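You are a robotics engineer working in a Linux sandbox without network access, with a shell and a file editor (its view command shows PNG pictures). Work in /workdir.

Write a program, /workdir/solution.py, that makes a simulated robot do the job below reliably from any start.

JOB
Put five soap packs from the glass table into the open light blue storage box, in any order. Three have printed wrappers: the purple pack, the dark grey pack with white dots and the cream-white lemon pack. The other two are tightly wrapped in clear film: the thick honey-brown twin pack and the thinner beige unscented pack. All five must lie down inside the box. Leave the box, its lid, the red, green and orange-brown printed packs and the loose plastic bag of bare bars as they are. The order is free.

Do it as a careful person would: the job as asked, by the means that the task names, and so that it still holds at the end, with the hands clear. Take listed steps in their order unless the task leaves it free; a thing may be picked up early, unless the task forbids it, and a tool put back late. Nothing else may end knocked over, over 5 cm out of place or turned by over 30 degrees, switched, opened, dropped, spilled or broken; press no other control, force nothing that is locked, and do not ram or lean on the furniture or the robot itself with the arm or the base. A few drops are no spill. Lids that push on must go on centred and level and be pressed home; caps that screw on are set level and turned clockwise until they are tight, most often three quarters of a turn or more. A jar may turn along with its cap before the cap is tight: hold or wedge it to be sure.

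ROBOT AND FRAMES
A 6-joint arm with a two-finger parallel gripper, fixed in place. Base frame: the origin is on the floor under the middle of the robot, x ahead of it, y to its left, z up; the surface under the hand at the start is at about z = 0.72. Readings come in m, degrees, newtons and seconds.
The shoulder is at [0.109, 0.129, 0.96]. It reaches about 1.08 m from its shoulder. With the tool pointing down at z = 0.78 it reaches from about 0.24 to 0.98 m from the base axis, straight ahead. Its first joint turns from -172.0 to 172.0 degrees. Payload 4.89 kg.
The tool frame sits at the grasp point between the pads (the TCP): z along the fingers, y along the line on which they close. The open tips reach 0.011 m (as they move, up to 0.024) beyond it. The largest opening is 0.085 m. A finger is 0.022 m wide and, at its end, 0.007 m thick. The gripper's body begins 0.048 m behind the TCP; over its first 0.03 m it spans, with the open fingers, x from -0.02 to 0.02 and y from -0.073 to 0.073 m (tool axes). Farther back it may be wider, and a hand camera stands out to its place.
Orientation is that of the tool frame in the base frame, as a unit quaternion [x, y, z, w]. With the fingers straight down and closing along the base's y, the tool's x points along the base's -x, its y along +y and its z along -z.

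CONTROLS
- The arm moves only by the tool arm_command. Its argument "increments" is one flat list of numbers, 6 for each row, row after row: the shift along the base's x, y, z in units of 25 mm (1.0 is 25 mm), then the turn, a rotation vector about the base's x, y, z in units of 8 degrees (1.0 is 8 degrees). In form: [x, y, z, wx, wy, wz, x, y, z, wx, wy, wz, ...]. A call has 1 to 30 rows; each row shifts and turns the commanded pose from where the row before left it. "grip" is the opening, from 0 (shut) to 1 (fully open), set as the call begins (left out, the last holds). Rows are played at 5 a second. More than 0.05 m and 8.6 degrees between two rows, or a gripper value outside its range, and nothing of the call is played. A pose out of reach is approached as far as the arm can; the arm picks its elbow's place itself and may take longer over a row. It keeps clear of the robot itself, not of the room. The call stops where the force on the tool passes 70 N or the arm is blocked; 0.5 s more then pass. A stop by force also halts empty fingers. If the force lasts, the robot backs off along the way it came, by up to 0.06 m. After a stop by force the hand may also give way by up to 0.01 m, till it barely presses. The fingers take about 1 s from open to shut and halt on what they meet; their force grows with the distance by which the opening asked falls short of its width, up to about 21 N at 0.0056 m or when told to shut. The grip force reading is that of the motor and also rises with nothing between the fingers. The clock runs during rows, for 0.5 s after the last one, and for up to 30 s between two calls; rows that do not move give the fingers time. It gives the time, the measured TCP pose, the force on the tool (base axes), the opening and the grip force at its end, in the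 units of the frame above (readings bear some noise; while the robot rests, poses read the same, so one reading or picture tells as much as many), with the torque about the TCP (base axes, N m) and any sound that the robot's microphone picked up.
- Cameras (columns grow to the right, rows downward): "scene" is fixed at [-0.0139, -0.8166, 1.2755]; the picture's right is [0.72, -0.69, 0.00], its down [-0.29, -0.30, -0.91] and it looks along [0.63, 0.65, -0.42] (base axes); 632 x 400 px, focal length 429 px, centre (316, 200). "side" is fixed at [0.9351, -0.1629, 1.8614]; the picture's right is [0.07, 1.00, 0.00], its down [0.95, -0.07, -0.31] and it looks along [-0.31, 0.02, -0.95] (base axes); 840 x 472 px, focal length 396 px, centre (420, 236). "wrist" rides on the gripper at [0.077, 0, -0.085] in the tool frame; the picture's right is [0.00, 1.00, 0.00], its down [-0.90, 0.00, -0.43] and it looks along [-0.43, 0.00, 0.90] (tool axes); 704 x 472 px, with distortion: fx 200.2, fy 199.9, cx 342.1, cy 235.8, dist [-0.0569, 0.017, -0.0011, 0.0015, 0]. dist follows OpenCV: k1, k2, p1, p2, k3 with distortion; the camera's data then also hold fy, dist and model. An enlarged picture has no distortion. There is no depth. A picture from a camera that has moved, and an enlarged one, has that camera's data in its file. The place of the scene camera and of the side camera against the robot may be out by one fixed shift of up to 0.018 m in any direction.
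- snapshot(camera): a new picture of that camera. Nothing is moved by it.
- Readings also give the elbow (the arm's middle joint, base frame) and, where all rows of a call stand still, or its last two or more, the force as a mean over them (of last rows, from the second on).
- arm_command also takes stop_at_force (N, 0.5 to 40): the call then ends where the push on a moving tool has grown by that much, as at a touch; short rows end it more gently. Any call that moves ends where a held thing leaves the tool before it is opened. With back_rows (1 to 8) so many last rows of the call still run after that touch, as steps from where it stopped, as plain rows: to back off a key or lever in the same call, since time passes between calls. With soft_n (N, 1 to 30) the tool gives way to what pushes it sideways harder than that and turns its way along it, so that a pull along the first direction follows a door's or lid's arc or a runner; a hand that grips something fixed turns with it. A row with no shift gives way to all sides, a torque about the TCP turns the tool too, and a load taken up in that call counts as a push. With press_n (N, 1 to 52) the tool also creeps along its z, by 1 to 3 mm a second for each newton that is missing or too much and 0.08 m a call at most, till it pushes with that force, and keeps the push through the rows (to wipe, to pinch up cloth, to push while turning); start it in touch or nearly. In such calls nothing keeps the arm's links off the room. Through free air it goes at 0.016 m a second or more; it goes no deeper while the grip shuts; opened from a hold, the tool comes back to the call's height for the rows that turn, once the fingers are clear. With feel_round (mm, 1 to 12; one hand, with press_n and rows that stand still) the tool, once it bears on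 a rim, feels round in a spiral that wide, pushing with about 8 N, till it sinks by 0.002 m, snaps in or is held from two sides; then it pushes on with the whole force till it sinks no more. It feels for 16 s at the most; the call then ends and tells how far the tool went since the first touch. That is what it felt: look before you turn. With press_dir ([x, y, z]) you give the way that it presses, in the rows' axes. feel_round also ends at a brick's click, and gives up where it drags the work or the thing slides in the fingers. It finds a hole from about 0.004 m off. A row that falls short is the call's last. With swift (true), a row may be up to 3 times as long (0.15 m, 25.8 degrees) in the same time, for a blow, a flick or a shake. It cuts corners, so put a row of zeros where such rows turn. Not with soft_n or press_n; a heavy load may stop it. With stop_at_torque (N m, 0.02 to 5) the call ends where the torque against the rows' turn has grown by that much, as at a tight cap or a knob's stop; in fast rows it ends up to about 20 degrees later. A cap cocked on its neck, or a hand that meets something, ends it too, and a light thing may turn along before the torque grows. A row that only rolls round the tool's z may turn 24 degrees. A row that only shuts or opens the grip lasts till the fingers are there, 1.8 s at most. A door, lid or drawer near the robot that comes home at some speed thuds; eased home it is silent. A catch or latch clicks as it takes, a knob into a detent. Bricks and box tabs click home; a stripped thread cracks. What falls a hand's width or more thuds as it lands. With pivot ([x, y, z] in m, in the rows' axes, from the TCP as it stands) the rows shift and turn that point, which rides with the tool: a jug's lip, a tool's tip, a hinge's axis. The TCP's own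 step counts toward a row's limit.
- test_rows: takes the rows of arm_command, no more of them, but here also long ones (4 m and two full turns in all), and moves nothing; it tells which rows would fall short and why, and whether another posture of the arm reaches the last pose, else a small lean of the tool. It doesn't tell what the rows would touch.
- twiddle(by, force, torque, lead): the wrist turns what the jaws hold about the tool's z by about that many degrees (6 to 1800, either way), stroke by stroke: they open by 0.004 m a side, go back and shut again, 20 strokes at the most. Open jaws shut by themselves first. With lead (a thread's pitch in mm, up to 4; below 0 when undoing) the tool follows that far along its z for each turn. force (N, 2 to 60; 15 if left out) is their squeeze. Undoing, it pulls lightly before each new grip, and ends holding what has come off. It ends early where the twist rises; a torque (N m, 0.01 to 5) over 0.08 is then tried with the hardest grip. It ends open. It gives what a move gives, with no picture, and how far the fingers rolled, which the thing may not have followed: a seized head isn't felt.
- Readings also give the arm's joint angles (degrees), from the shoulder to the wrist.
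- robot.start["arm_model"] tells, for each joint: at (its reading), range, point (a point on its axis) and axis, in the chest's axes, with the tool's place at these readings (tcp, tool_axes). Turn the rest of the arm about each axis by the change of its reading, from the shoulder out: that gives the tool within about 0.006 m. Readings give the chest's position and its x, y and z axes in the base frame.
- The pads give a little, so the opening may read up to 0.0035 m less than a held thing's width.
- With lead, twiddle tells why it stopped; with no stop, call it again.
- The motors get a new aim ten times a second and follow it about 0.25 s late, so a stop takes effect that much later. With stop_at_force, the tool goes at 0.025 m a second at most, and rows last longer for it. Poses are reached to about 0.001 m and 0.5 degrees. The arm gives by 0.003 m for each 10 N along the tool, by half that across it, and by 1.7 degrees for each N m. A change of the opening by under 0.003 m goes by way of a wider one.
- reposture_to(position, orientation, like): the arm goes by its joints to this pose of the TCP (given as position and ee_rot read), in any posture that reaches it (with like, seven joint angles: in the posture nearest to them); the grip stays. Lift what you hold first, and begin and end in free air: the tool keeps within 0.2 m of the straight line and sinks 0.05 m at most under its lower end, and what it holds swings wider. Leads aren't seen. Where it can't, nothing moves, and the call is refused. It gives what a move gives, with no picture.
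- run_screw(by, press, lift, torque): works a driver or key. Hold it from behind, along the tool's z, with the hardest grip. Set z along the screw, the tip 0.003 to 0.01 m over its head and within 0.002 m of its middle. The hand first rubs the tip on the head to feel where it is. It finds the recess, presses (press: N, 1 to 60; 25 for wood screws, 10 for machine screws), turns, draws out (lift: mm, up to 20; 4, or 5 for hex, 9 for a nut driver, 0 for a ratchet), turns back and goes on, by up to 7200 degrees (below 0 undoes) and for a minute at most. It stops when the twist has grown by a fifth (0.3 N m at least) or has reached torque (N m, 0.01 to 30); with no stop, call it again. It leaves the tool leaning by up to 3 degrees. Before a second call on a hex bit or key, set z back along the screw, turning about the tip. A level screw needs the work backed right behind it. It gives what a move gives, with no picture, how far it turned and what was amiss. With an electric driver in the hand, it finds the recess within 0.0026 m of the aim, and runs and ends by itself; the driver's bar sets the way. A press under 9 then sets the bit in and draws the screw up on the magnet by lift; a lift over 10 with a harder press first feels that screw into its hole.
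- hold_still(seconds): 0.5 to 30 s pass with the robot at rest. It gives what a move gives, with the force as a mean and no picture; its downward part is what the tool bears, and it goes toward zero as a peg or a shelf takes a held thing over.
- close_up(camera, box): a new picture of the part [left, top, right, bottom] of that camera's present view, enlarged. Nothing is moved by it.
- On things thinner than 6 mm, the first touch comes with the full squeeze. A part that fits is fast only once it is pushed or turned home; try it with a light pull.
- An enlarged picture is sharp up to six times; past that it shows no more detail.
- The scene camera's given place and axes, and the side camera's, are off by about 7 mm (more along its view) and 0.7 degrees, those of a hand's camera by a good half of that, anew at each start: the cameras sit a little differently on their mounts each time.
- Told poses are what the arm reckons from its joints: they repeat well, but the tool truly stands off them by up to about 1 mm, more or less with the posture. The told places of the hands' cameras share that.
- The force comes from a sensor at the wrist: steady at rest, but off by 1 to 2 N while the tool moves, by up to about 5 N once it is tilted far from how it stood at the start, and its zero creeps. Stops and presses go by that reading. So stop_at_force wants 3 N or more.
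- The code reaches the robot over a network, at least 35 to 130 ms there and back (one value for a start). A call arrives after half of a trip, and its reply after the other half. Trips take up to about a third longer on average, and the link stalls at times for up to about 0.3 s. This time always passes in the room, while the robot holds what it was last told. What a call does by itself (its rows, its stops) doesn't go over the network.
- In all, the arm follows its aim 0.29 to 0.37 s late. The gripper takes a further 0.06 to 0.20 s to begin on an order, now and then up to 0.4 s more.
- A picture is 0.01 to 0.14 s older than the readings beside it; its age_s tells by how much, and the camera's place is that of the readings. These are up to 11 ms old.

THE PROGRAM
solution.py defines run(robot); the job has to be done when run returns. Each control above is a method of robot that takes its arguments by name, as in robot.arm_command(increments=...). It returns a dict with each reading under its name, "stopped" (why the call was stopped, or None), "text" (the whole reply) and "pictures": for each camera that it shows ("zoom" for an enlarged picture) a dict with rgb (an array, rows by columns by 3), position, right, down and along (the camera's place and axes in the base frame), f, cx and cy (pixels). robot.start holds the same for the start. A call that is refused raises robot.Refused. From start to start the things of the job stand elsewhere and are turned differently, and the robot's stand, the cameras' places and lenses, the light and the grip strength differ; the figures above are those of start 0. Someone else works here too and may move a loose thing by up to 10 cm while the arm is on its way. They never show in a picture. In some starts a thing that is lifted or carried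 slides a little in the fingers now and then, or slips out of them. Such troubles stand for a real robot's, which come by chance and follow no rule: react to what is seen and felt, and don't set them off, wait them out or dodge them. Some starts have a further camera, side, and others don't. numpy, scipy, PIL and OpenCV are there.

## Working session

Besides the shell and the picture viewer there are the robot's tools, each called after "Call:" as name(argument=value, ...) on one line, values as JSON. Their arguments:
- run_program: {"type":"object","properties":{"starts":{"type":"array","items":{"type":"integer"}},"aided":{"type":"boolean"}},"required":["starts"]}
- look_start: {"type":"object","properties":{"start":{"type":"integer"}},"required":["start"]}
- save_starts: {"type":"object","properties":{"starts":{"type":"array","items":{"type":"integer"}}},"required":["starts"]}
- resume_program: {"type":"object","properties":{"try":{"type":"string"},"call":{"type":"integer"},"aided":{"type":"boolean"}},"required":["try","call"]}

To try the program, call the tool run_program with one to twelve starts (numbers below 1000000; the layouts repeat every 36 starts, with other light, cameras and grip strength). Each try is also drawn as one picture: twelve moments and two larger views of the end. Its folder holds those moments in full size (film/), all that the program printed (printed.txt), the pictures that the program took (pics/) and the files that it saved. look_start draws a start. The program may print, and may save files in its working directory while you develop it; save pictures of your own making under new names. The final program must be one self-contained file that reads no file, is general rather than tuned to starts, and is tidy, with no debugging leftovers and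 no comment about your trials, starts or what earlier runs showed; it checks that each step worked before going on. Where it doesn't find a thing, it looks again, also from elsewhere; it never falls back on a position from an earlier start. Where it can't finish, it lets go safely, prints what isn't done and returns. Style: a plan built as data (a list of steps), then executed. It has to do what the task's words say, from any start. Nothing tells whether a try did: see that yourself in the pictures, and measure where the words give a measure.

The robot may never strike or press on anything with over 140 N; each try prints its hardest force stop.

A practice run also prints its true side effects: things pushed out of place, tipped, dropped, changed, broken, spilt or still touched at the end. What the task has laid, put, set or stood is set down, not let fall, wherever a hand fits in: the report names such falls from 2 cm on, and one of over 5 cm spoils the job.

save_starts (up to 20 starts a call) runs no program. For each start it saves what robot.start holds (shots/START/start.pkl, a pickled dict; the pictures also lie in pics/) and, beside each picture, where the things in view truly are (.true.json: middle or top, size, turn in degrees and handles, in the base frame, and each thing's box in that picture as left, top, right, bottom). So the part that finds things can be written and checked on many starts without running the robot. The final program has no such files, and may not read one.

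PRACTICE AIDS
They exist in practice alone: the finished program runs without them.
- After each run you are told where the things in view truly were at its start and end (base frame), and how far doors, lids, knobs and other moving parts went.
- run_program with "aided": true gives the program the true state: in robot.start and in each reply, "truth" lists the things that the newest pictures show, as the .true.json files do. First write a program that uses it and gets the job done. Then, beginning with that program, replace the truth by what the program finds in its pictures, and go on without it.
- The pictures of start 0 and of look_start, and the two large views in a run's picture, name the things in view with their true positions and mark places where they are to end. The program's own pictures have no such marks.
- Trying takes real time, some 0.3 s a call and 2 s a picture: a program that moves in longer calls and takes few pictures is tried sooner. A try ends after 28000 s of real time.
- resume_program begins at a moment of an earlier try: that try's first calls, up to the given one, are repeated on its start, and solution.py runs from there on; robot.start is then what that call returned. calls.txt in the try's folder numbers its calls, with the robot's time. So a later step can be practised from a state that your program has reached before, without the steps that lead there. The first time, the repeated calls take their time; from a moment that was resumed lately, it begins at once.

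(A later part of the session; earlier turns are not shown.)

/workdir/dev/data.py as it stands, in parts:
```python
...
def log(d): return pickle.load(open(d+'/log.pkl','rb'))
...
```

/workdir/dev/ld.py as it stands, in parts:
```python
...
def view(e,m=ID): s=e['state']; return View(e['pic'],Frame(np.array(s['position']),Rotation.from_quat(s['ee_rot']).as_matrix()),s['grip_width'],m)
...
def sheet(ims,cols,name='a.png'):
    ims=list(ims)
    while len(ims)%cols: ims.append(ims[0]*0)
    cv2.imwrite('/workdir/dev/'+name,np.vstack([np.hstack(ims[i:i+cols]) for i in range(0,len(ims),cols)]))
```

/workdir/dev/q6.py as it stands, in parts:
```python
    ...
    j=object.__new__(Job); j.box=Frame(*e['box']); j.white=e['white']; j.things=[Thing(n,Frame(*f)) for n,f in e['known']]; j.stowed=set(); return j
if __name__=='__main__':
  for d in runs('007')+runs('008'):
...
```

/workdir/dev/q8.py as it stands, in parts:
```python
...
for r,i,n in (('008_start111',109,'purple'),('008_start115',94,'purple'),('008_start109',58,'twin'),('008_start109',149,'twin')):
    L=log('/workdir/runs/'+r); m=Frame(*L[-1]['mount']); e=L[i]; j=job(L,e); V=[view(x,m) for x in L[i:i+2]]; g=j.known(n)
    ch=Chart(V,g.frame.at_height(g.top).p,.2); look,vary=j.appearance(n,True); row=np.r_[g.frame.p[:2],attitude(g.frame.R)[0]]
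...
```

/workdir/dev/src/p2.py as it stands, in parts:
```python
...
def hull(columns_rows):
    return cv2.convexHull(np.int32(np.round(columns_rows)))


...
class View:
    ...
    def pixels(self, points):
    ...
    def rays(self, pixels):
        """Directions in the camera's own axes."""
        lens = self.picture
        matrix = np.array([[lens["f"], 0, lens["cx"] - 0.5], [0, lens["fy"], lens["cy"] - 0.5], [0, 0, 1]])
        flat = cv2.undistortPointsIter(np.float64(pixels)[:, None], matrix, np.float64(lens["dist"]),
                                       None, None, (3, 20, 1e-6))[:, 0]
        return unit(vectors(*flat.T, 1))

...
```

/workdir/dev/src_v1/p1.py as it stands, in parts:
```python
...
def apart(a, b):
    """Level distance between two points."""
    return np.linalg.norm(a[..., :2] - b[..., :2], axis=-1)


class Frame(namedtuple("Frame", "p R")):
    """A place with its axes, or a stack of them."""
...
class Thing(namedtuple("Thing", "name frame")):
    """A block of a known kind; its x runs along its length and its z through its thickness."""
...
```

```bash
cd /workdir; f(){ grep -v '^   \[\|^recog\|^box\|^END\|^inspect' $1 | sed 's/ stopped in row.*//; s/np.float64//g' | cut -c1-170; }; f runs/010_start140/trace.txt | head -24; echo; f runs/010_start141/trace.txt | sed -n '24,44p'; echo;  f runs/010_start143/trace.txt | sed -n '1,32p'
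```

```text
EXAMINE lemon [[0.7552 0.1161 0.735 ]] 0.0000 TRUTH [([0.755, 0.118, 0.735], 0)]
grasp 12 [82.3327 12.     -0.    ] 0.0780 [ 0.0012 -0.      0.0127]
low lemon 0.9401 [ 0.0003  0.0009 -0.    ]
PRINT DEV drop lemon 0.1250
PRINT lemon pack: dropped on purpose
EXAMINE lemon [[ 0.9799 -0.1659  0.7744]] 3.2701 TRUTH [([0.98, -0.163, 0.773], 180)]
EXAMINE lemon [[ 0.9796 -0.1664  0.7761]] 0.0000 TRUTH [([0.98, -0.163, 0.773], 180)]
grasp 12 [43.9498 13.5081  4.0882] 0.0700 [ 0.0115 -0.      0.0152]
low lemon 0.8548 [0.0012 0.001  0.    ]
place -0.0670 [-0.0079  0.0552  0.7916] [25.0397  8.6062  0.8295] 0.7580
lower -0.0012
EXAMINE lemon [[ 0.9855 -0.1788  0.773 ]] 0.0000 TRUTH [([0.986, -0.178, 0.773], 180)]
EXAMINE beige [[ 0.6456 -0.2765  0.737 ]] 0.0000 TRUTH [([0.646, -0.274, 0.737], 0)]
grasp 12 [90.2362 12.      0.    ] 0.0850 [ 0.0017 -0.      0.0085]
low beige 0.7603 [0.0002 0.0026 0.    ]
PRINT DEV drop beige 0.0380
PRINT beige pack: dropped on purpose
EXAMINE beige [[ 1.0028 -0.2214  0.77  ]] 90.0000 TRUTH [([1.004, -0.218, 0.759], 90)]
EXAMINE beige [[ 1.0026 -0.2199  0.77  ]] 90.0000 TRUTH [([1.004, -0.218, 0.759], 90)]
grasp 12 [21.7461 18.0775  1.856 ] 0.0560 [-0.0084 -0.      0.0416]
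low beige 0.8069 [0.0033 0.0023 0.    ]
lower 0.0043
EXAMINE beige [[0.747  0.1109 0.737 ]] 0.0000 TRUTH [([0.748, 0.113, 0.737], 0)]
grasp 12 [48.9349 12.      0.    ] 0.0850 [ 0.0017 -0.      0.0085]

grasp 8 [-145.1074   20.2839    6.1049] 0.0780 [ 0.0409 -0.      0.0273]
low lemon 0.9125 [-0.001   0.0006  0.    ]
lower 0.0008
EXAMINE lemon [[0.8156 0.0888 0.735 ]] 0.0000 TRUTH [([0.815, 0.087, 0.735], 180)]
grasp 8 [48.7726  8.      0.    ] 0.0780 [ 0.0008 -0.      0.0126]
low lemon 0.8887 [-0.0018 -0.0019 -0.    ]
place -0.0113 [-0.003   0.0009  0.7517] [25.0802  9.2549 -0.2436] 0.7230
lower 0.0191
EXAMINE lemon [[ 0.9497 -0.2298  0.738 ]] 0.0000 TRUTH [([0.951, -0.229, 0.738], 180)]
EXAMINE beige [[ 0.6329 -0.2682  0.737 ]] 0.0000 TRUTH [([0.633, -0.267, 0.737], 0)]
grasp 8 [90.0013  8.     -0.    ] 0.0850 [ 0.0011 -0.      0.0084]
low beige 0.7293 [-0.0002  0.0024  0.    ]
PRINT DEV drop beige 0.0450
PRINT beige pack: dropped on purpose
EXAMINE beige [[ 0.953  -0.2329  0.77  ]] 0.0000 TRUTH [([0.953, -0.233, 0.77], 0)]
EXAMINE beige [[ 0.9516 -0.2338  0.77  ]] 0.0000 TRUTH [([0.953, -0.233, 0.77], 0)]
grasp 8 [23.2237  8.      0.    ] 0.0850 [0.0011 0.     0.0084]
low beige 0.6689 [ 0.0027  0.0019 -0.    ]
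place -0.0350 [-0.0021 -0.03    0.7832] [25.0802  7.9878 -0.0011] 0.7580
lower 0.0004
EXAMINE beige [[ 0.9643 -0.2567  0.775 ]] 0.0000 TRUTH [([0.966, -0.258, 0.773], 6)]

EXAMINE lemon [[0.7809 0.1603 0.735 ]] 0.0000 TRUTH [([0.78, 0.159, 0.735], 0)]
grasp 12 [161.9836  12.       0.    ] 0.0780 [ 0.0012 -0.      0.0127]
low lemon 0.9038 [-0.0002  0.0001  0.    ]
PRINT DEV drop lemon 0.0400
PRINT lemon pack: dropped on purpose
EXAMINE lemon [[ 1.003  -0.1948  0.7415]] 2.9679 TRUTH [([1.004, -0.197, 0.738], 180)]
EXAMINE lemon [[ 1.0029 -0.1951  0.744 ]] 0.0000 TRUTH [([1.004, -0.197, 0.738], 180)]
grasp 12 [ 26.1941   6.9286 -11.9075] 0.0780 [-0.0027  0.      0.0208]
low lemon 0.8400 [ 0.0022  0.0022 -0.    ]
PRINT lemon pack: it slipped out of the fingers
EXAMINE lemon [[ 0.9986 -0.1852  0.735 ]] 0.0000 TRUTH [([0.999, -0.188, 0.738], 180)]
EXAMINE beige [[ 0.6842 -0.2168  0.737 ]] 0.0000 TRUTH [([0.683, -0.217, 0.737], 0)]
grasp 12 [90.0096 11.9819 -0.2533] 0.0850 [0.0017 0.     0.0087]
low beige 0.7824 [-0.0003  0.0013 -0.    ]
PRINT DEV drop beige 0.0620
PRINT beige pack: dropped on purpose
EXAMINE beige [[ 0.992  -0.1497  0.767 ]] 0.0000 TRUTH [([0.992, -0.152, 0.773], 176)]
EXAMINE beige [[ 0.9919 -0.1494  0.767 ]] 0.0000 TRUTH [([0.992, -0.152, 0.773], 176)]
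grasp 12 [57.3525 12.4678 -2.4949] 0.0850 [ 0.0014 -0.      0.0109]
low beige 0.6796 [ 0.0003 -0.0015  0.    ]
place -0.0418 [-0.0031 -0.0042  0.7815] [25.0971 10.5132 -3.3511] 0.7500
lower -0.0061
EXAMINE beige [[ 1.0065 -0.182   0.767 ]] 0.0000 TRUTH [([1.006, -0.184, 0.77], 180)]
EXAMINE twin [[ 0.5318 -0.3994  0.751 ]] 0.0000 TRUTH [([0.532, -0.401, 0.751], 0)]
grasp 12 [36.968 12.     0.   ] 0.0840 [-0.0002  0.      0.0188]
low twin 0.7656 [0.0021 0.0003 0.    ]
PRINT twin pack: it slipped out of the fingers
EXAMINE twin [[ 0.5315 -0.3991  0.751 ]] 0.0000 TRUTH [([0.532, -0.401, 0.751], 0)]
grasp 12 [36.8185 12.      0.    ] 0.0840 [-0.0002 -0.      0.0188]
low twin 0.7487 [0.0022 0.0004 0.    ]
place -0.0430 [-0.0023  0.0604  0.8138] [25.0971  9.7568  7.9615] 0.7580
lower -0.0024
```

```bash
cd /workdir; f(){ grep -v '^   \[\|^recog\|^box\|^END\|^inspect\|^low ' $1 | sed 's/ stopped in row.*//; s/np.float64//g; s/TRUTH//' | cut -c1-150; }; for s in 140 141 142 143 144 145 146 148; do echo == $s; f runs/010_start$s/trace.txt | awk '/DEV drop/{n=$4; print $4,$5; k=0; next} /^EXAMINE/&&$2==n{k++; if(k==1) print "    first",$0; last[n]=$0} END{for(i in last) print "    last",last[i]}' | sed 's/EXAMINE//'; done
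```

```text
== 140
lemon 0.1250
    first  lemon [[ 0.9799 -0.1659  0.7744]] 3.2701  [([0.98, -0.163, 0.773], 180)]
beige 0.0380
    first  beige [[ 1.0028 -0.2214  0.77  ]] 90.0000  [([1.004, -0.218, 0.759], 90)]
grey 0.3200
    first  grey [[ 0.7093 -0.3596  0.7508]] 17.5841  [([0.711, -0.358, 0.752], 18)]
    last  grey [[ 1.0228 -0.2777  0.808 ]] 0.0000  [([1.025, -0.276, 0.808], 0)]
    last  beige [[ 1.0294 -0.2814  0.775 ]] 0.0000  [([1.029, -0.279, 0.775], 0)]
    last  lemon [[ 0.9855 -0.1788  0.773 ]] 0.0000  [([0.986, -0.178, 0.773], 180)]
== 141
lemon 0.1750
    first  lemon [[ 0.8506 -0.0473  0.735 ]] 0.0000  [([0.849, -0.049, 0.735], 180)]
beige 0.0450
    first  beige [[ 0.953  -0.2329  0.77  ]] 0.0000  [([0.953, -0.233, 0.77], 0)]
twin 0.2130
    first  twin [[ 0.7163 -0.2646  0.7737]] 7.9535  [([0.718, -0.269, 0.782], 92)]
grey 0.2890
    first  grey [[ 0.6394 -0.3175  0.736 ]] 0.0000  [([0.639, -0.318, 0.736], 0)]
    last  grey [[ 0.964  -0.2596  0.808 ]] 0.0000  [([0.965, -0.257, 0.806], 6)]
    last  beige [[ 0.9643 -0.2567  0.775 ]] 0.0000  [([0.966, -0.258, 0.773], 6)]
    last  twin [[ 0.9284 -0.1775  0.789 ]] 0.0000  [([0.929, -0.176, 0.789], 90)]
    last  lemon [[ 0.9497 -0.2298  0.738 ]] 0.0000  [([0.951, -0.229, 0.738], 180)]
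== 142
beige 0.1240
    first  beige [[ 0.8629 -0.339   0.754 ]] 22.8314  [([0.866, -0.338, 0.759], 151)]
grey 0.1010
    first  grey None None  [([0.953, -0.227, 0.803], 6)]
purple 0.1080
    first  purple None None  [([0.947, -0.241, 0.802], 175), ([0.726, -0.305, 0.735], 0)]
    last  purple [[ 0.926  -0.1697  0.8345]] 0.0000  [([0.949, -0.226, 0.799], 180), ([0.726, -0.305, 0.735], 0)]
    last  grey [[ 0.9507 -0.2163  0.7853]] 3.7641  [([0.953, -0.219, 0.769], 0)]
    last  beige [[ 0.9662 -0.2521  0.775 ]] 0.0000  [([0.967, -0.256, 0.773], 174)]
== 143
lemon 0.0400
    first  lemon [[ 1.003  -0.1948  0.7415]] 2.9679  [([1.004, -0.197, 0.738], 180)]
beige 0.0620
    first  beige [[ 0.992  -0.1497  0.767 ]] 0.0000  [([0.992, -0.152, 0.773], 176)]
purple 0.3380
    first  purple [[ 0.8407 -0.4438  0.7434]] 6.6356  [([0.84, -0.447, 0.743], 11), ([0.776, -0.255, 0.735], 0)]
    last  purple [[ 0.8419 -0.4433  0.7503]] 0.0000  [([0.84, -0.447, 0.743], 11), ([0.776, -0.255, 0.735], 0)]
    last  beige [[ 1.0065 -0.182   0.767 ]] 0.0000  [([1.006, -0.184, 0.77], 180)]
    last  lemon [[ 0.9986 -0.1852  0.735 ]] 0.0000  [([0.999, -0.188, 0.738], 180)]
== 144
lemon 0.0770
    first  lemon [[ 0.875  -0.1104  0.773 ]] 0.0000  [([0.875, -0.109, 0.773], 0)]
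beige 0.0040
    first  beige [[ 0.9183 -0.2245  0.805 ]] 0.0000  [([0.916, -0.223, 0.805], 0)]
grey 0.1370
    first  grey None None  [([0.833, -0.264, 0.751], 60)]
    last  grey [[ 0.9022 -0.1728  0.8107]] 86.2771  [([0.833, -0.264, 0.751], 60)]
    last  beige [[ 0.9238 -0.2267  0.805 ]] 0.0000  [([0.923, -0.225, 0.805], 0)]
    last  lemon [[ 0.9318 -0.23    0.773 ]] 0.0000  [([0.932, -0.229, 0.773], 0)]
== 145
lemon 0.2580
    first  lemon [[0.9181 0.0213 0.735 ]] 0.0000  [([0.917, 0.021, 0.735], 0)]
beige 0.2510
    first  beige [[ 0.6924 -0.2968  0.737 ]] 0.0000  [([0.691, -0.296, 0.737], 0)]
twin 0.0350
    first  twin [[ 0.9824 -0.1913  0.7813]] 6.4674  [([0.98, -0.187, 0.789], 174)]
purple 0.1670
    first  purple [[ 0.8693 -0.3039  0.7685]] 1.0736  [([0.869, -0.303, 0.769], 0), ([0.776, -0.305, 0.735], 0)]
    last  purple [[ 0.9792 -0.1761  0.8345]] 0.0000  [([0.979, -0.176, 0.834], 0), ([0.776, -0.305, 0.735], 0)]
    last  beige [[ 1.0167 -0.2638  0.775 ]] 0.0000  [([1.016, -0.263, 0.774], 6)]
    last  twin [[ 0.9828 -0.1797  0.789 ]] 0.0000  [([0.982, -0.178, 0.789], 180)]
    last  lemon [[ 1.0045 -0.2309  0.738 ]] 0.0000  [([1.004, -0.23, 0.738], 0)]
== 146
lemon 0.0630
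    first  lemon [[ 0.9208 -0.1714  0.773 ]] 0.0000  [([0.922, -0.171, 0.773], 0)]
beige 0.1040
    first  beige [[ 0.7135 -0.1941  0.7655]] 4.3955  [([0.717, -0.196, 0.772], 180)]
twin 0.2970
    first  twin [[ 0.7115 -0.4     0.751 ]] 0.0000  [([0.712, -0.4, 0.751], 0)]
grey 0.0430
    first  grey [[ 0.9453 -0.2334  0.808 ]] 0.0000  [([0.944, -0.233, 0.803], 6)]
purple 0.0020
    first  purple [[ 0.9263 -0.1771  0.8345]] 0.0000  [([0.927, -0.177, 0.834], 0), ([0.725, -0.301, 0.734], 0)]
    last  purple [[ 0.9271 -0.1765  0.8345]] 0.0000  [([0.928, -0.177, 0.834], 0), ([0.725, -0.301, 0.734], 0)]
    last  grey [[ 0.9547 -0.2433  0.7946]] 8.7264  [([0.951, -0.241, 0.769], 0)]
    last  beige [[ 0.9627 -0.2559  0.775 ]] 0.0000  [([0.965, -0.257, 0.773], 174)]
    last  twin [[ 0.9262 -0.1749  0.789 ]] 0.0000  [([0.927, -0.174, 0.789], 0)]
    last  lemon [[ 0.9531 -0.2272  0.738 ]] 0.0000  [([0.953, -0.228, 0.738], 0)]
== 148
lemon 0.1720
    first  lemon [[ 0.9994 -0.2548  0.735 ]] 0.0000  [([1.001, -0.253, 0.735], 0)]
beige 0.1210
    first  beige [[ 0.7289 -0.4899  0.7876]] 87.5373  [([0.731, -0.49, 0.791], 90)]
twin 0.0710
    first  twin [[ 0.862  -0.5573  0.751 ]] 0.0000  [([0.862, -0.557, 0.754], 180)]
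purple 0.2450
    first  purple [[ 0.5662 -0.5154  0.7345]] 0.0000  [([0.567, -0.514, 0.734], 180), ([0.653, -0.443, 0.735], 0)]
    last  purple [[ 0.5051 -0.202   0.7345]] 0.0000  [([0.505, -0.201, 0.734], 180), ([0.653, -0.443, 0.735], 0)]
    last  beige [[ 0.8801 -0.5111  0.805 ]] 0.0000  [([0.881, -0.511, 0.805], 0)]
    last  twin [[ 0.8613 -0.558   0.751 ]] 0.0000  [([0.862, -0.557, 0.754], 180)]
    last  lemon [[ 0.8877 -0.5072  0.773 ]] 0.0000  [([0.888, -0.507, 0.773], 0)]
```

```bash
cd /workdir/dev; cat > q9.py <<'E'
from ld import *
ims=[]
def show(r,i):
    L=log('/workdir/runs/'+r); m=Frame(*L[-1]['mount']); e=L[i]; v=view(e,m); im=np.uint8(v.rgb[:,:,::-1]).copy()
    for n,f in e['known']:
        t=Thing(n,Frame(*f))
        if apart(t.frame.p,v.camera.p)<.3: cv2.polylines(im,[hull(v.pixels(t.corners))],True,(0,255,255))
    cv2.putText(im,f'{r} {i}',(5,16),0,.5,(0,255,255)); ims.append(im)
def idx(r,name,k):
    L=log('/workdir/runs/'+r); return [i for i,e in enumerate(L) if 'result' in e and e['result'][0]==name][k]
if __name__=='__main__':
    show('010_start143',idx('010_start143','purple',3)); i=idx('010_start144','grey',3); show('010_start144',i-2);show('010_start144',i); show('010_start148',idx('010_start148','grey',-1))
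    sheet(ims,2)
E
python3 q9.py; cd ..; grep -v '^   \[\|^recog\|^box\|^END\|^inspect\|^low ' runs/010_start148/trace.txt | sed 's/ stopped in row.*//; s/np.float64//g; s/TRUTH//' | cut -c1-120 | grep -A14 'DEV drop purple'
```

```text
PRINT DEV drop purple 0.2450
PRINT purple pack: dropped on purpose
EXAMINE purple [[ 0.5662 -0.5154  0.7345]] 0.0000  [([0.567, -0.514, 0.734], 180), ([0.653, -0.443, 0.735], 0)]
EXAMINE purple [[ 0.5665 -0.5153  0.7345]] 0.0000  [([0.567, -0.514, 0.734], 180), ([0.653, -0.443, 0.735], 0)]
grasp 16 [-9.8041 16.      0.    ] 0.0840 [ 0.0015 -0.      0.0126]
place -0.1245 [-0.004  -0.0731  0.7959] [-19.9044  14.1063 -22.8463] 0.7580
lower 0.0460
lower 0.0461
lower 0.0462
PRINT purple pack: it met something on its way into the box
lower 0.0009
EXAMINE purple [[ 0.5072 -0.202   0.7345]] 0.0000  [([0.507, -0.202, 0.734], 180), ([0.653, -0.443, 0.735], 0)]
grasp 16 [13.6007 16.      0.    ] 0.0840 [0.0015 0.     0.0126]
place -0.2072 [-0.0053 -0.0751  0.796 ] [-19.9044  13.991  -22.7174] 0.7580
lower 0.0460
```

View /workdir/dev/a.png

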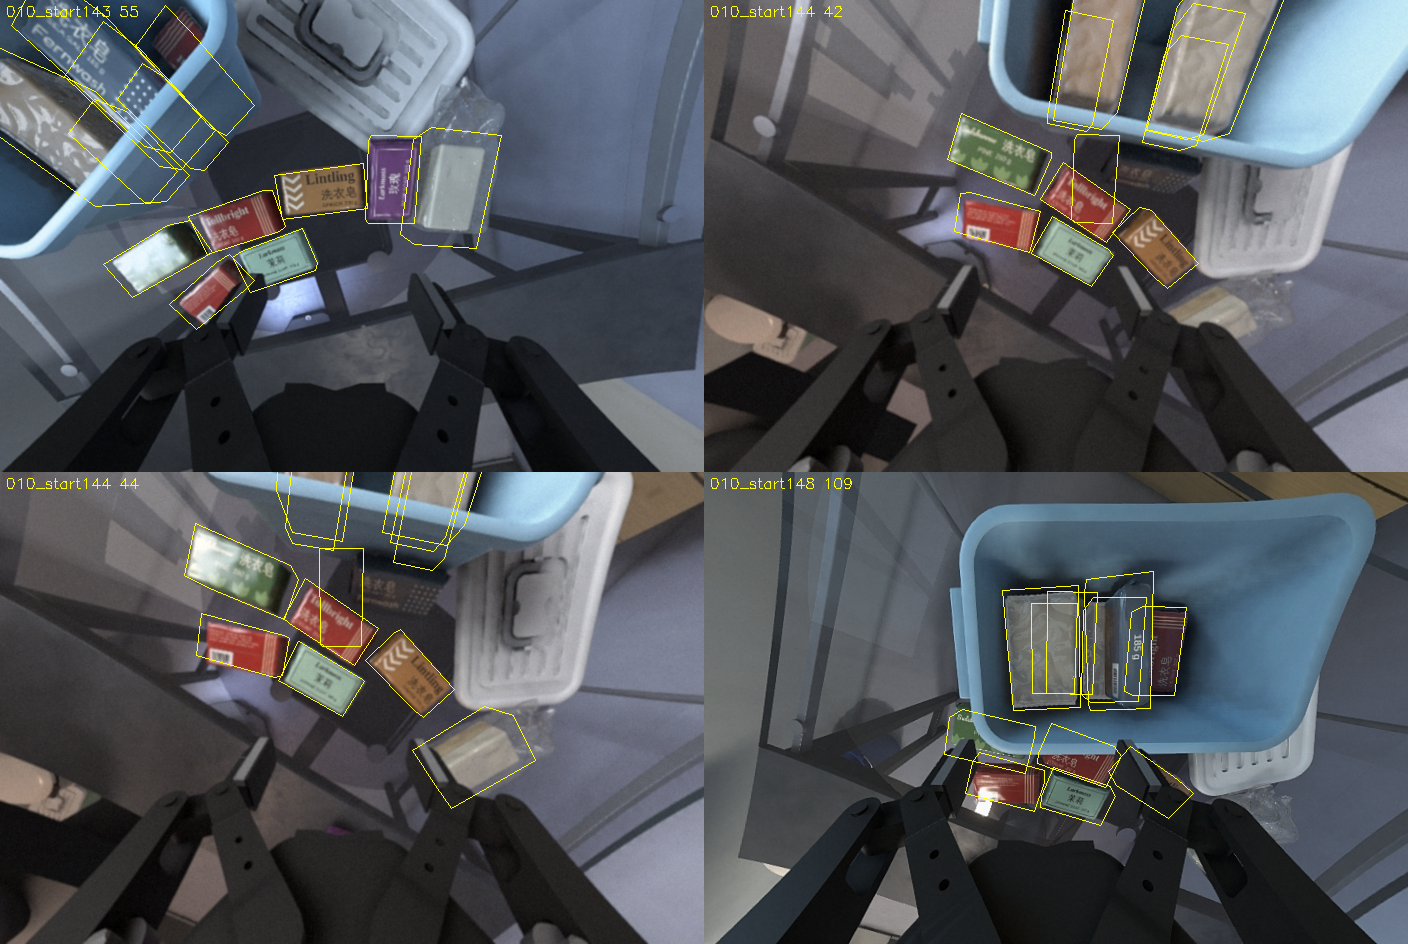

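```bash
cd /workdir/dev; cat mk.sh; wc -l src/*.py; cat src/p1.py
```

```text
cd /workdir/dev/src; cat p1.py p2.py p3.py p4.py harness.py $1 > /workdir/solution.py
   27 src/drop.py
   33 src/harness.py
  249 src/p1.py
  368 src/p2.py
  260 src/p3.py
  368 src/p4.py
 1305 total
"""Put five soap packs into the light blue storage box, guided by the wrist camera.

The program finds the box and the packs in its own pictures and then works through
PLAN. Every pack is measured before it is gripped, in the hand and again in the box;
one that has been moved, has slipped or lies badly is looked for and taken anew.
Lengths are in metres and angles in degrees, in the base frame unless noted.
"""
from collections import namedtuple

import cv2
import numpy as np
from scipy import ndimage
from scipy.optimize import least_squares
from scipy.spatial.transform import Rotation

TABLE = 0.72
FLOOR, RIM = TABLE + 0.003, TABLE + 0.15  # of the box
RIM_HALF = np.array([0.095, 0.145])  # the box's x runs across it, away from the robot
RIM_WIDTH, RIM_CORNER, WALL_SLOPE = 0.011, 0.04, 0.136

# size: length, width, thickness. face: the part of the top that shows in a picture.
# look: ln(R/G), ln(B/G) and ln(brightness), each less that of the box's rim, and
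# ln(strength of the print). vary: how much light and camera change these.
Kind = namedtuple("Kind", "size face crimped look vary")
KINDS = {
    "lemon": Kind((0.115, 0.056, 0.030), (0.100, 0.054), True, (0.275, -0.225, 0.04, -3.4), (0.025, 0.035, 0.17, 0.22)),
    "beige": Kind((0.119, 0.072, 0.034), (0.104, 0.068), False, (0.285, -0.205, -0.2, -4.1), (0.025, 0.03, 0.17, 0.22)),
    "twin": Kind((0.123, 0.062, 0.062), (0.107, 0.058), False, (0.372, -0.272, -0.28, -4.15), (0.025, 0.03, 0.17, 0.25)),
    "grey": Kind((0.119, 0.056, 0.032), (0.103, 0.053), True, (0.18, -0.075, -0.52, -3.5), (0.03, 0.035, 0.22, 0.2)),
    "purple": Kind((0.109, 0.062, 0.029), (0.098, 0.059), True, (0.57, 0.18, -0.57, -3.25), (0.07, 0.07, 0.2, 0.35)),
    "red": Kind((0.115, 0.058, 0.035), (0.102, 0.055), True, (0.8, -0.195, -0.57, -3.15), (0.14, 0.04, 0.2, 0.4)),
    "green": Kind((0.123, 0.060, 0.044), (0.108, 0.056), True, (0.03, -0.39, -0.6, -3.15), (0.05, 0.06, 0.2, 0.35)),
    "mint": Kind((0.109, 0.062, 0.029), (0.098, 0.059), True, (0.07, -0.22, -0.19, -3.35), (0.03, 0.035, 0.17, 0.35)),
    "orange": Kind((0.115, 0.058, 0.040), (0.102, 0.055), True, (0.48, -0.43, -0.6, -3.2), (0.05, 0.06, 0.2, 0.35)),
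    "bag": Kind((0.140, 0.085, 0.060), (0.100, 0.056), False, (0.237, -0.168, -0.16, -4.4), (0.025, 0.03, 0.17, 0.25)),
}

BOX_LIGHT = np.array([-0.07, 0.055, -0.15, 0.35])  # added to a look by the blue walls
BOX_VARY = np.array([1.2, 1.2, 1.6, 2.0])

SHOULDER = np.array([0.06, 0.0, 0.96])  # on the axis of the first joint
CAMERA = np.array([0.077, 0.0, -0.085])  # in the tool frame
WIDEST = 0.085
FLIP = np.diag([1.0, -1.0, -1.0])
UP = np.array([0.0, 0.0, 1.0])


# ---------------------------------------------------------------- geometry

def wrap(angle, period=360.0):
    return (angle + period / 2) % period - period / 2


def unit(vector):
    return vector / np.linalg.norm(vector, axis=-1, keepdims=True)


def vectors(*parts):
    return np.stack(np.broadcast_arrays(*parts), -1).astype(float)


def beyond(value, limit):
    return np.maximum(value - limit, 0.0)


def turn(heading, pitch=0.0, roll=0.0):
    """Axes whose x points along the heading, raised by the pitch."""
    return Rotation.from_euler("ZXY", vectors(heading, roll, -pitch), degrees=True).as_matrix()


def attitude(axes):
    heading, roll, pitch = Rotation.from_matrix(axes).as_euler("ZXY", degrees=True)
    return heading, -pitch, roll


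def bearing(point):
    return np.degrees(np.arctan2(point[1] - SHOULDER[1], point[0] - SHOULDER[0]))


def polar(radius, angle, z):
    return np.r_[(SHOULDER + turn(angle) @ [radius, 0, 0])[:2], z]


def apart(a, b):
    """Level distance between two points."""
    return np.linalg.norm(a[..., :2] - b[..., :2], axis=-1)


class Frame(namedtuple("Frame", "p R")):
    """A place with its axes, or a stack of them."""

    def world(self, points):
        return self.p[..., None, :] + points @ np.swapaxes(self.R, -1, -2)

    def local(self, points):
        return (points - self.p) @ self.R

    def shifted(self, by):
        return Frame(self.p + by, self.R)

    def at_height(self, z):
        return self.shifted((z - self.p[2]) * UP)

    def carrying(self, inner):
        return Frame(self.p + self.R @ inner.p, self.R @ inner.R)

    def seen_from(self, outer):
        return Frame(outer.local(self.p), outer.R.T @ self.R)

    def pick(self, index):
        return Frame(self.p[index], self.R[index])


def tool_frame(place, heading, pitch=0.0, roll=0.0):
    """Fingers down, the camera's side toward the heading, the tips leaning that way by the pitch."""
    return Frame(place, turn(heading, pitch, roll) @ FLIP)


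class Thing(namedtuple("Thing", "name frame")):
    """A block of a known kind; its x runs along its length and its z through its thickness."""

    @property
    def half(self):
        return np.array(KINDS[self.name].size) / 2

    @property
    def corners(self):
        return self.frame.world(self.half * [(x, y, z) for x in (-1, 1) for y in (-1, 1) for z in (-1, 1)])

    @property
    def top(self):
        return self.corners[:, 2].max()

    @property
    def tilt(self):
        """Angle from lying on a broadest face."""
        broad = np.abs(self.frame.R[2, self.half == self.half.min()]).max()
        return np.degrees(np.arccos(min(broad, 1.0)))

    def distance(self, points):
        out = np.abs(self.frame.local(points)) - self.half
        return np.linalg.norm(np.maximum(out, 0), axis=-1) + np.minimum(out.max(-1), 0)

    def heights(self, points):
        """Height of the upper surface over points at z = 0; zero beside the block."""
        start, way = self.frame.local(points), self.frame.R[2] + 1e-9
        ends = np.stack([(-self.half - start) / way, (self.half - start) / way])
        enter, leave = ends.min(0).max(-1), ends.max(0).min(-1)
        return np.where(enter < leave, leave, 0.0)


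def lying(name, xy, heading, on=TABLE):
    return Thing(name, Frame(np.r_[xy[:2], on + KINDS[name].size[2] / 2], turn(heading)))


def room_in_box(box, points):
    """Level distance from points to the inside of the wall; negative outside."""
    local = box.local(points)
    corner = RIM_CORNER - RIM_WIDTH
    out = np.abs(local[..., :2]) - (RIM_HALF - RIM_CORNER) + WALL_SLOPE * beyond(RIM, points[..., 2:])
    return corner - np.linalg.norm(np.maximum(out, 0), axis=-1) - np.minimum(out.max(-1), 0)


def distance_to_wall(box, points):
    room = room_in_box(box, points)
    side = np.maximum(room, -room - 0.025)
    over = points[..., 2] - RIM
    return np.where(over > 0, np.hypot(np.maximum(side, 0), over), side)


def rim_outline():
    """Points on the outer edge of the rim, away from the latches, and their outward normals."""
    arc = np.radians(np.arange(7.5, 90, 15))
    normals = np.vstack([vectors(np.cos(arc), np.sin(arc), 0), np.tile([1, 0, 0], (10, 1))])
    x, y = RIM_HALF - RIM_CORNER
    centres = vectors(x, np.r_[np.full(len(arc), y), np.linspace(0.005, y, 10)], 0)
    mirrors = np.array([(1, 1, 1), (1, -1, 1), (-1, 1, 1), (-1, -1, 1)])[:, None]
    return ((centres + RIM_CORNER * normals) * mirrors).reshape(-1, 3), (normals * mirrors).reshape(-1, 3)


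def climb(score, start, spread, rounds=8, crowd=120):
    """Maximise score, which rates rows of parameters, by the cross-entropy method."""
    random = np.random.default_rng(0)
    best = mean = np.array(start, float)
    cover = np.diag(np.square(np.array(spread, float)))
    for _ in range(rounds):
        rows = np.vstack([best, mean, random.multivariate_normal(mean, cover, crowd, method="eigh")])
        values = score(rows)
        elite = rows[np.argsort(-values)[:crowd // 8]]
        cover = 0.35 * cover + 0.65 * (elite - mean).T @ (elite - mean) / len(elite)
        mean, best = elite.mean(0), elite[0]
    return best, values.max()


# ---------------------------------------------------------------- the robot's shape

def tip_reach(opening):
    """How far the fingertips stand beyond the TCP."""
    return 0.011 + 0.010 * np.sqrt(beyond(1, np.square(opening / WIDEST)))


def finger_sections(opening):
    """Corners of the cross-sections of one finger from its tip back, in the tool frame."""
    pad, tip = opening / 2, tip_reach(opening)
    sections = [(0.011, pad, pad + 0.007, tip), (0.011, pad, pad + 0.0105, tip - 0.007),
                (0.011, pad, pad + 0.012, tip - 0.036), (0.015, pad, pad + 0.029, tip - 0.043),
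                (0.018, 0.005, 0.067, -0.085)]
    return np.array([[(side * x, y, z) for side in (-1, 1) for y in (inner, outer)] for x, inner, outer, z in sections])


def hand_points(opening):
    """Points on the outer edges of fingers, body and camera, in the tool frame."""
    outer = finger_sections(opening)[:, 1::2]
    lines = [(outer[0], outer[1], 2), (outer[1], outer[2], 4), (outer[3], outer[4], 5),
             ((-0.052, 0.016, -0.077), (-0.052, 0.016, -0.112), 5),
             ((0.066, 0.013, -0.074), (0.089, 0.013, -0.083), 3),
             ((0.089, 0.013, -0.083), (0.095, 0.013, -0.105), 4)]
    for angle in np.radians(np.arange(15, 180, 30)):
        x, y = 0.039 * np.cos(angle), 0.039 * np.sin(angle)
        lines.append(((x, y, -0.085), (x, y, -0.17), 8))
    half = np.vstack([np.linspace(a, b, count).reshape(-1, 3) for a, b, count in lines])
    return np.vstack([half, half * (1, -1, 1)])


def posture(tool):
    """Distance from shoulder to wrist, the wrist's lead over the first axis, and joints 1 and 6."""
    along, across = tool.R[..., 2], tool.R[..., 0]
    wrist = tool.p - 0.242 * along - SHOULDER
    radius = np.hypot(wrist[..., 0], wrist[..., 1])
    first = np.arctan2(wrist[..., 1], wrist[..., 0]) - np.arcsin(np.minimum(1, 0.134 / radius))
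    side = vectors(-np.sin(first), np.cos(first), 0)
    link = unit(np.cross(side, along))
    last = np.arctan2((np.cross(link, across) * along).sum(-1), (link * across).sum(-1))
    stretch = np.linalg.norm(wrist + 0.1 * link - 0.134 * side, axis=-1)
    return stretch, radius, np.degrees(first), np.degrees(last)


def strain(tool):
    """By how much a pose lies outside what the arm reaches with ease."""
    stretch, radius, _, last = posture(tool)
    return beyond(stretch, 0.810) + beyond(0.17, stretch) + beyond(0.22, radius) + beyond(np.abs(last), 168) / 500


def within_reach(tool):
    """The pose, drawn in toward the shoulder where the arm is too short for it."""
    inward = unit((SHOULDER - tool.p) * (1, 1, 0))
    for _ in range(3):
        tool = tool.shifted(inward * beyond(posture(tool)[0], 0.813)[..., None])
    return tool
```

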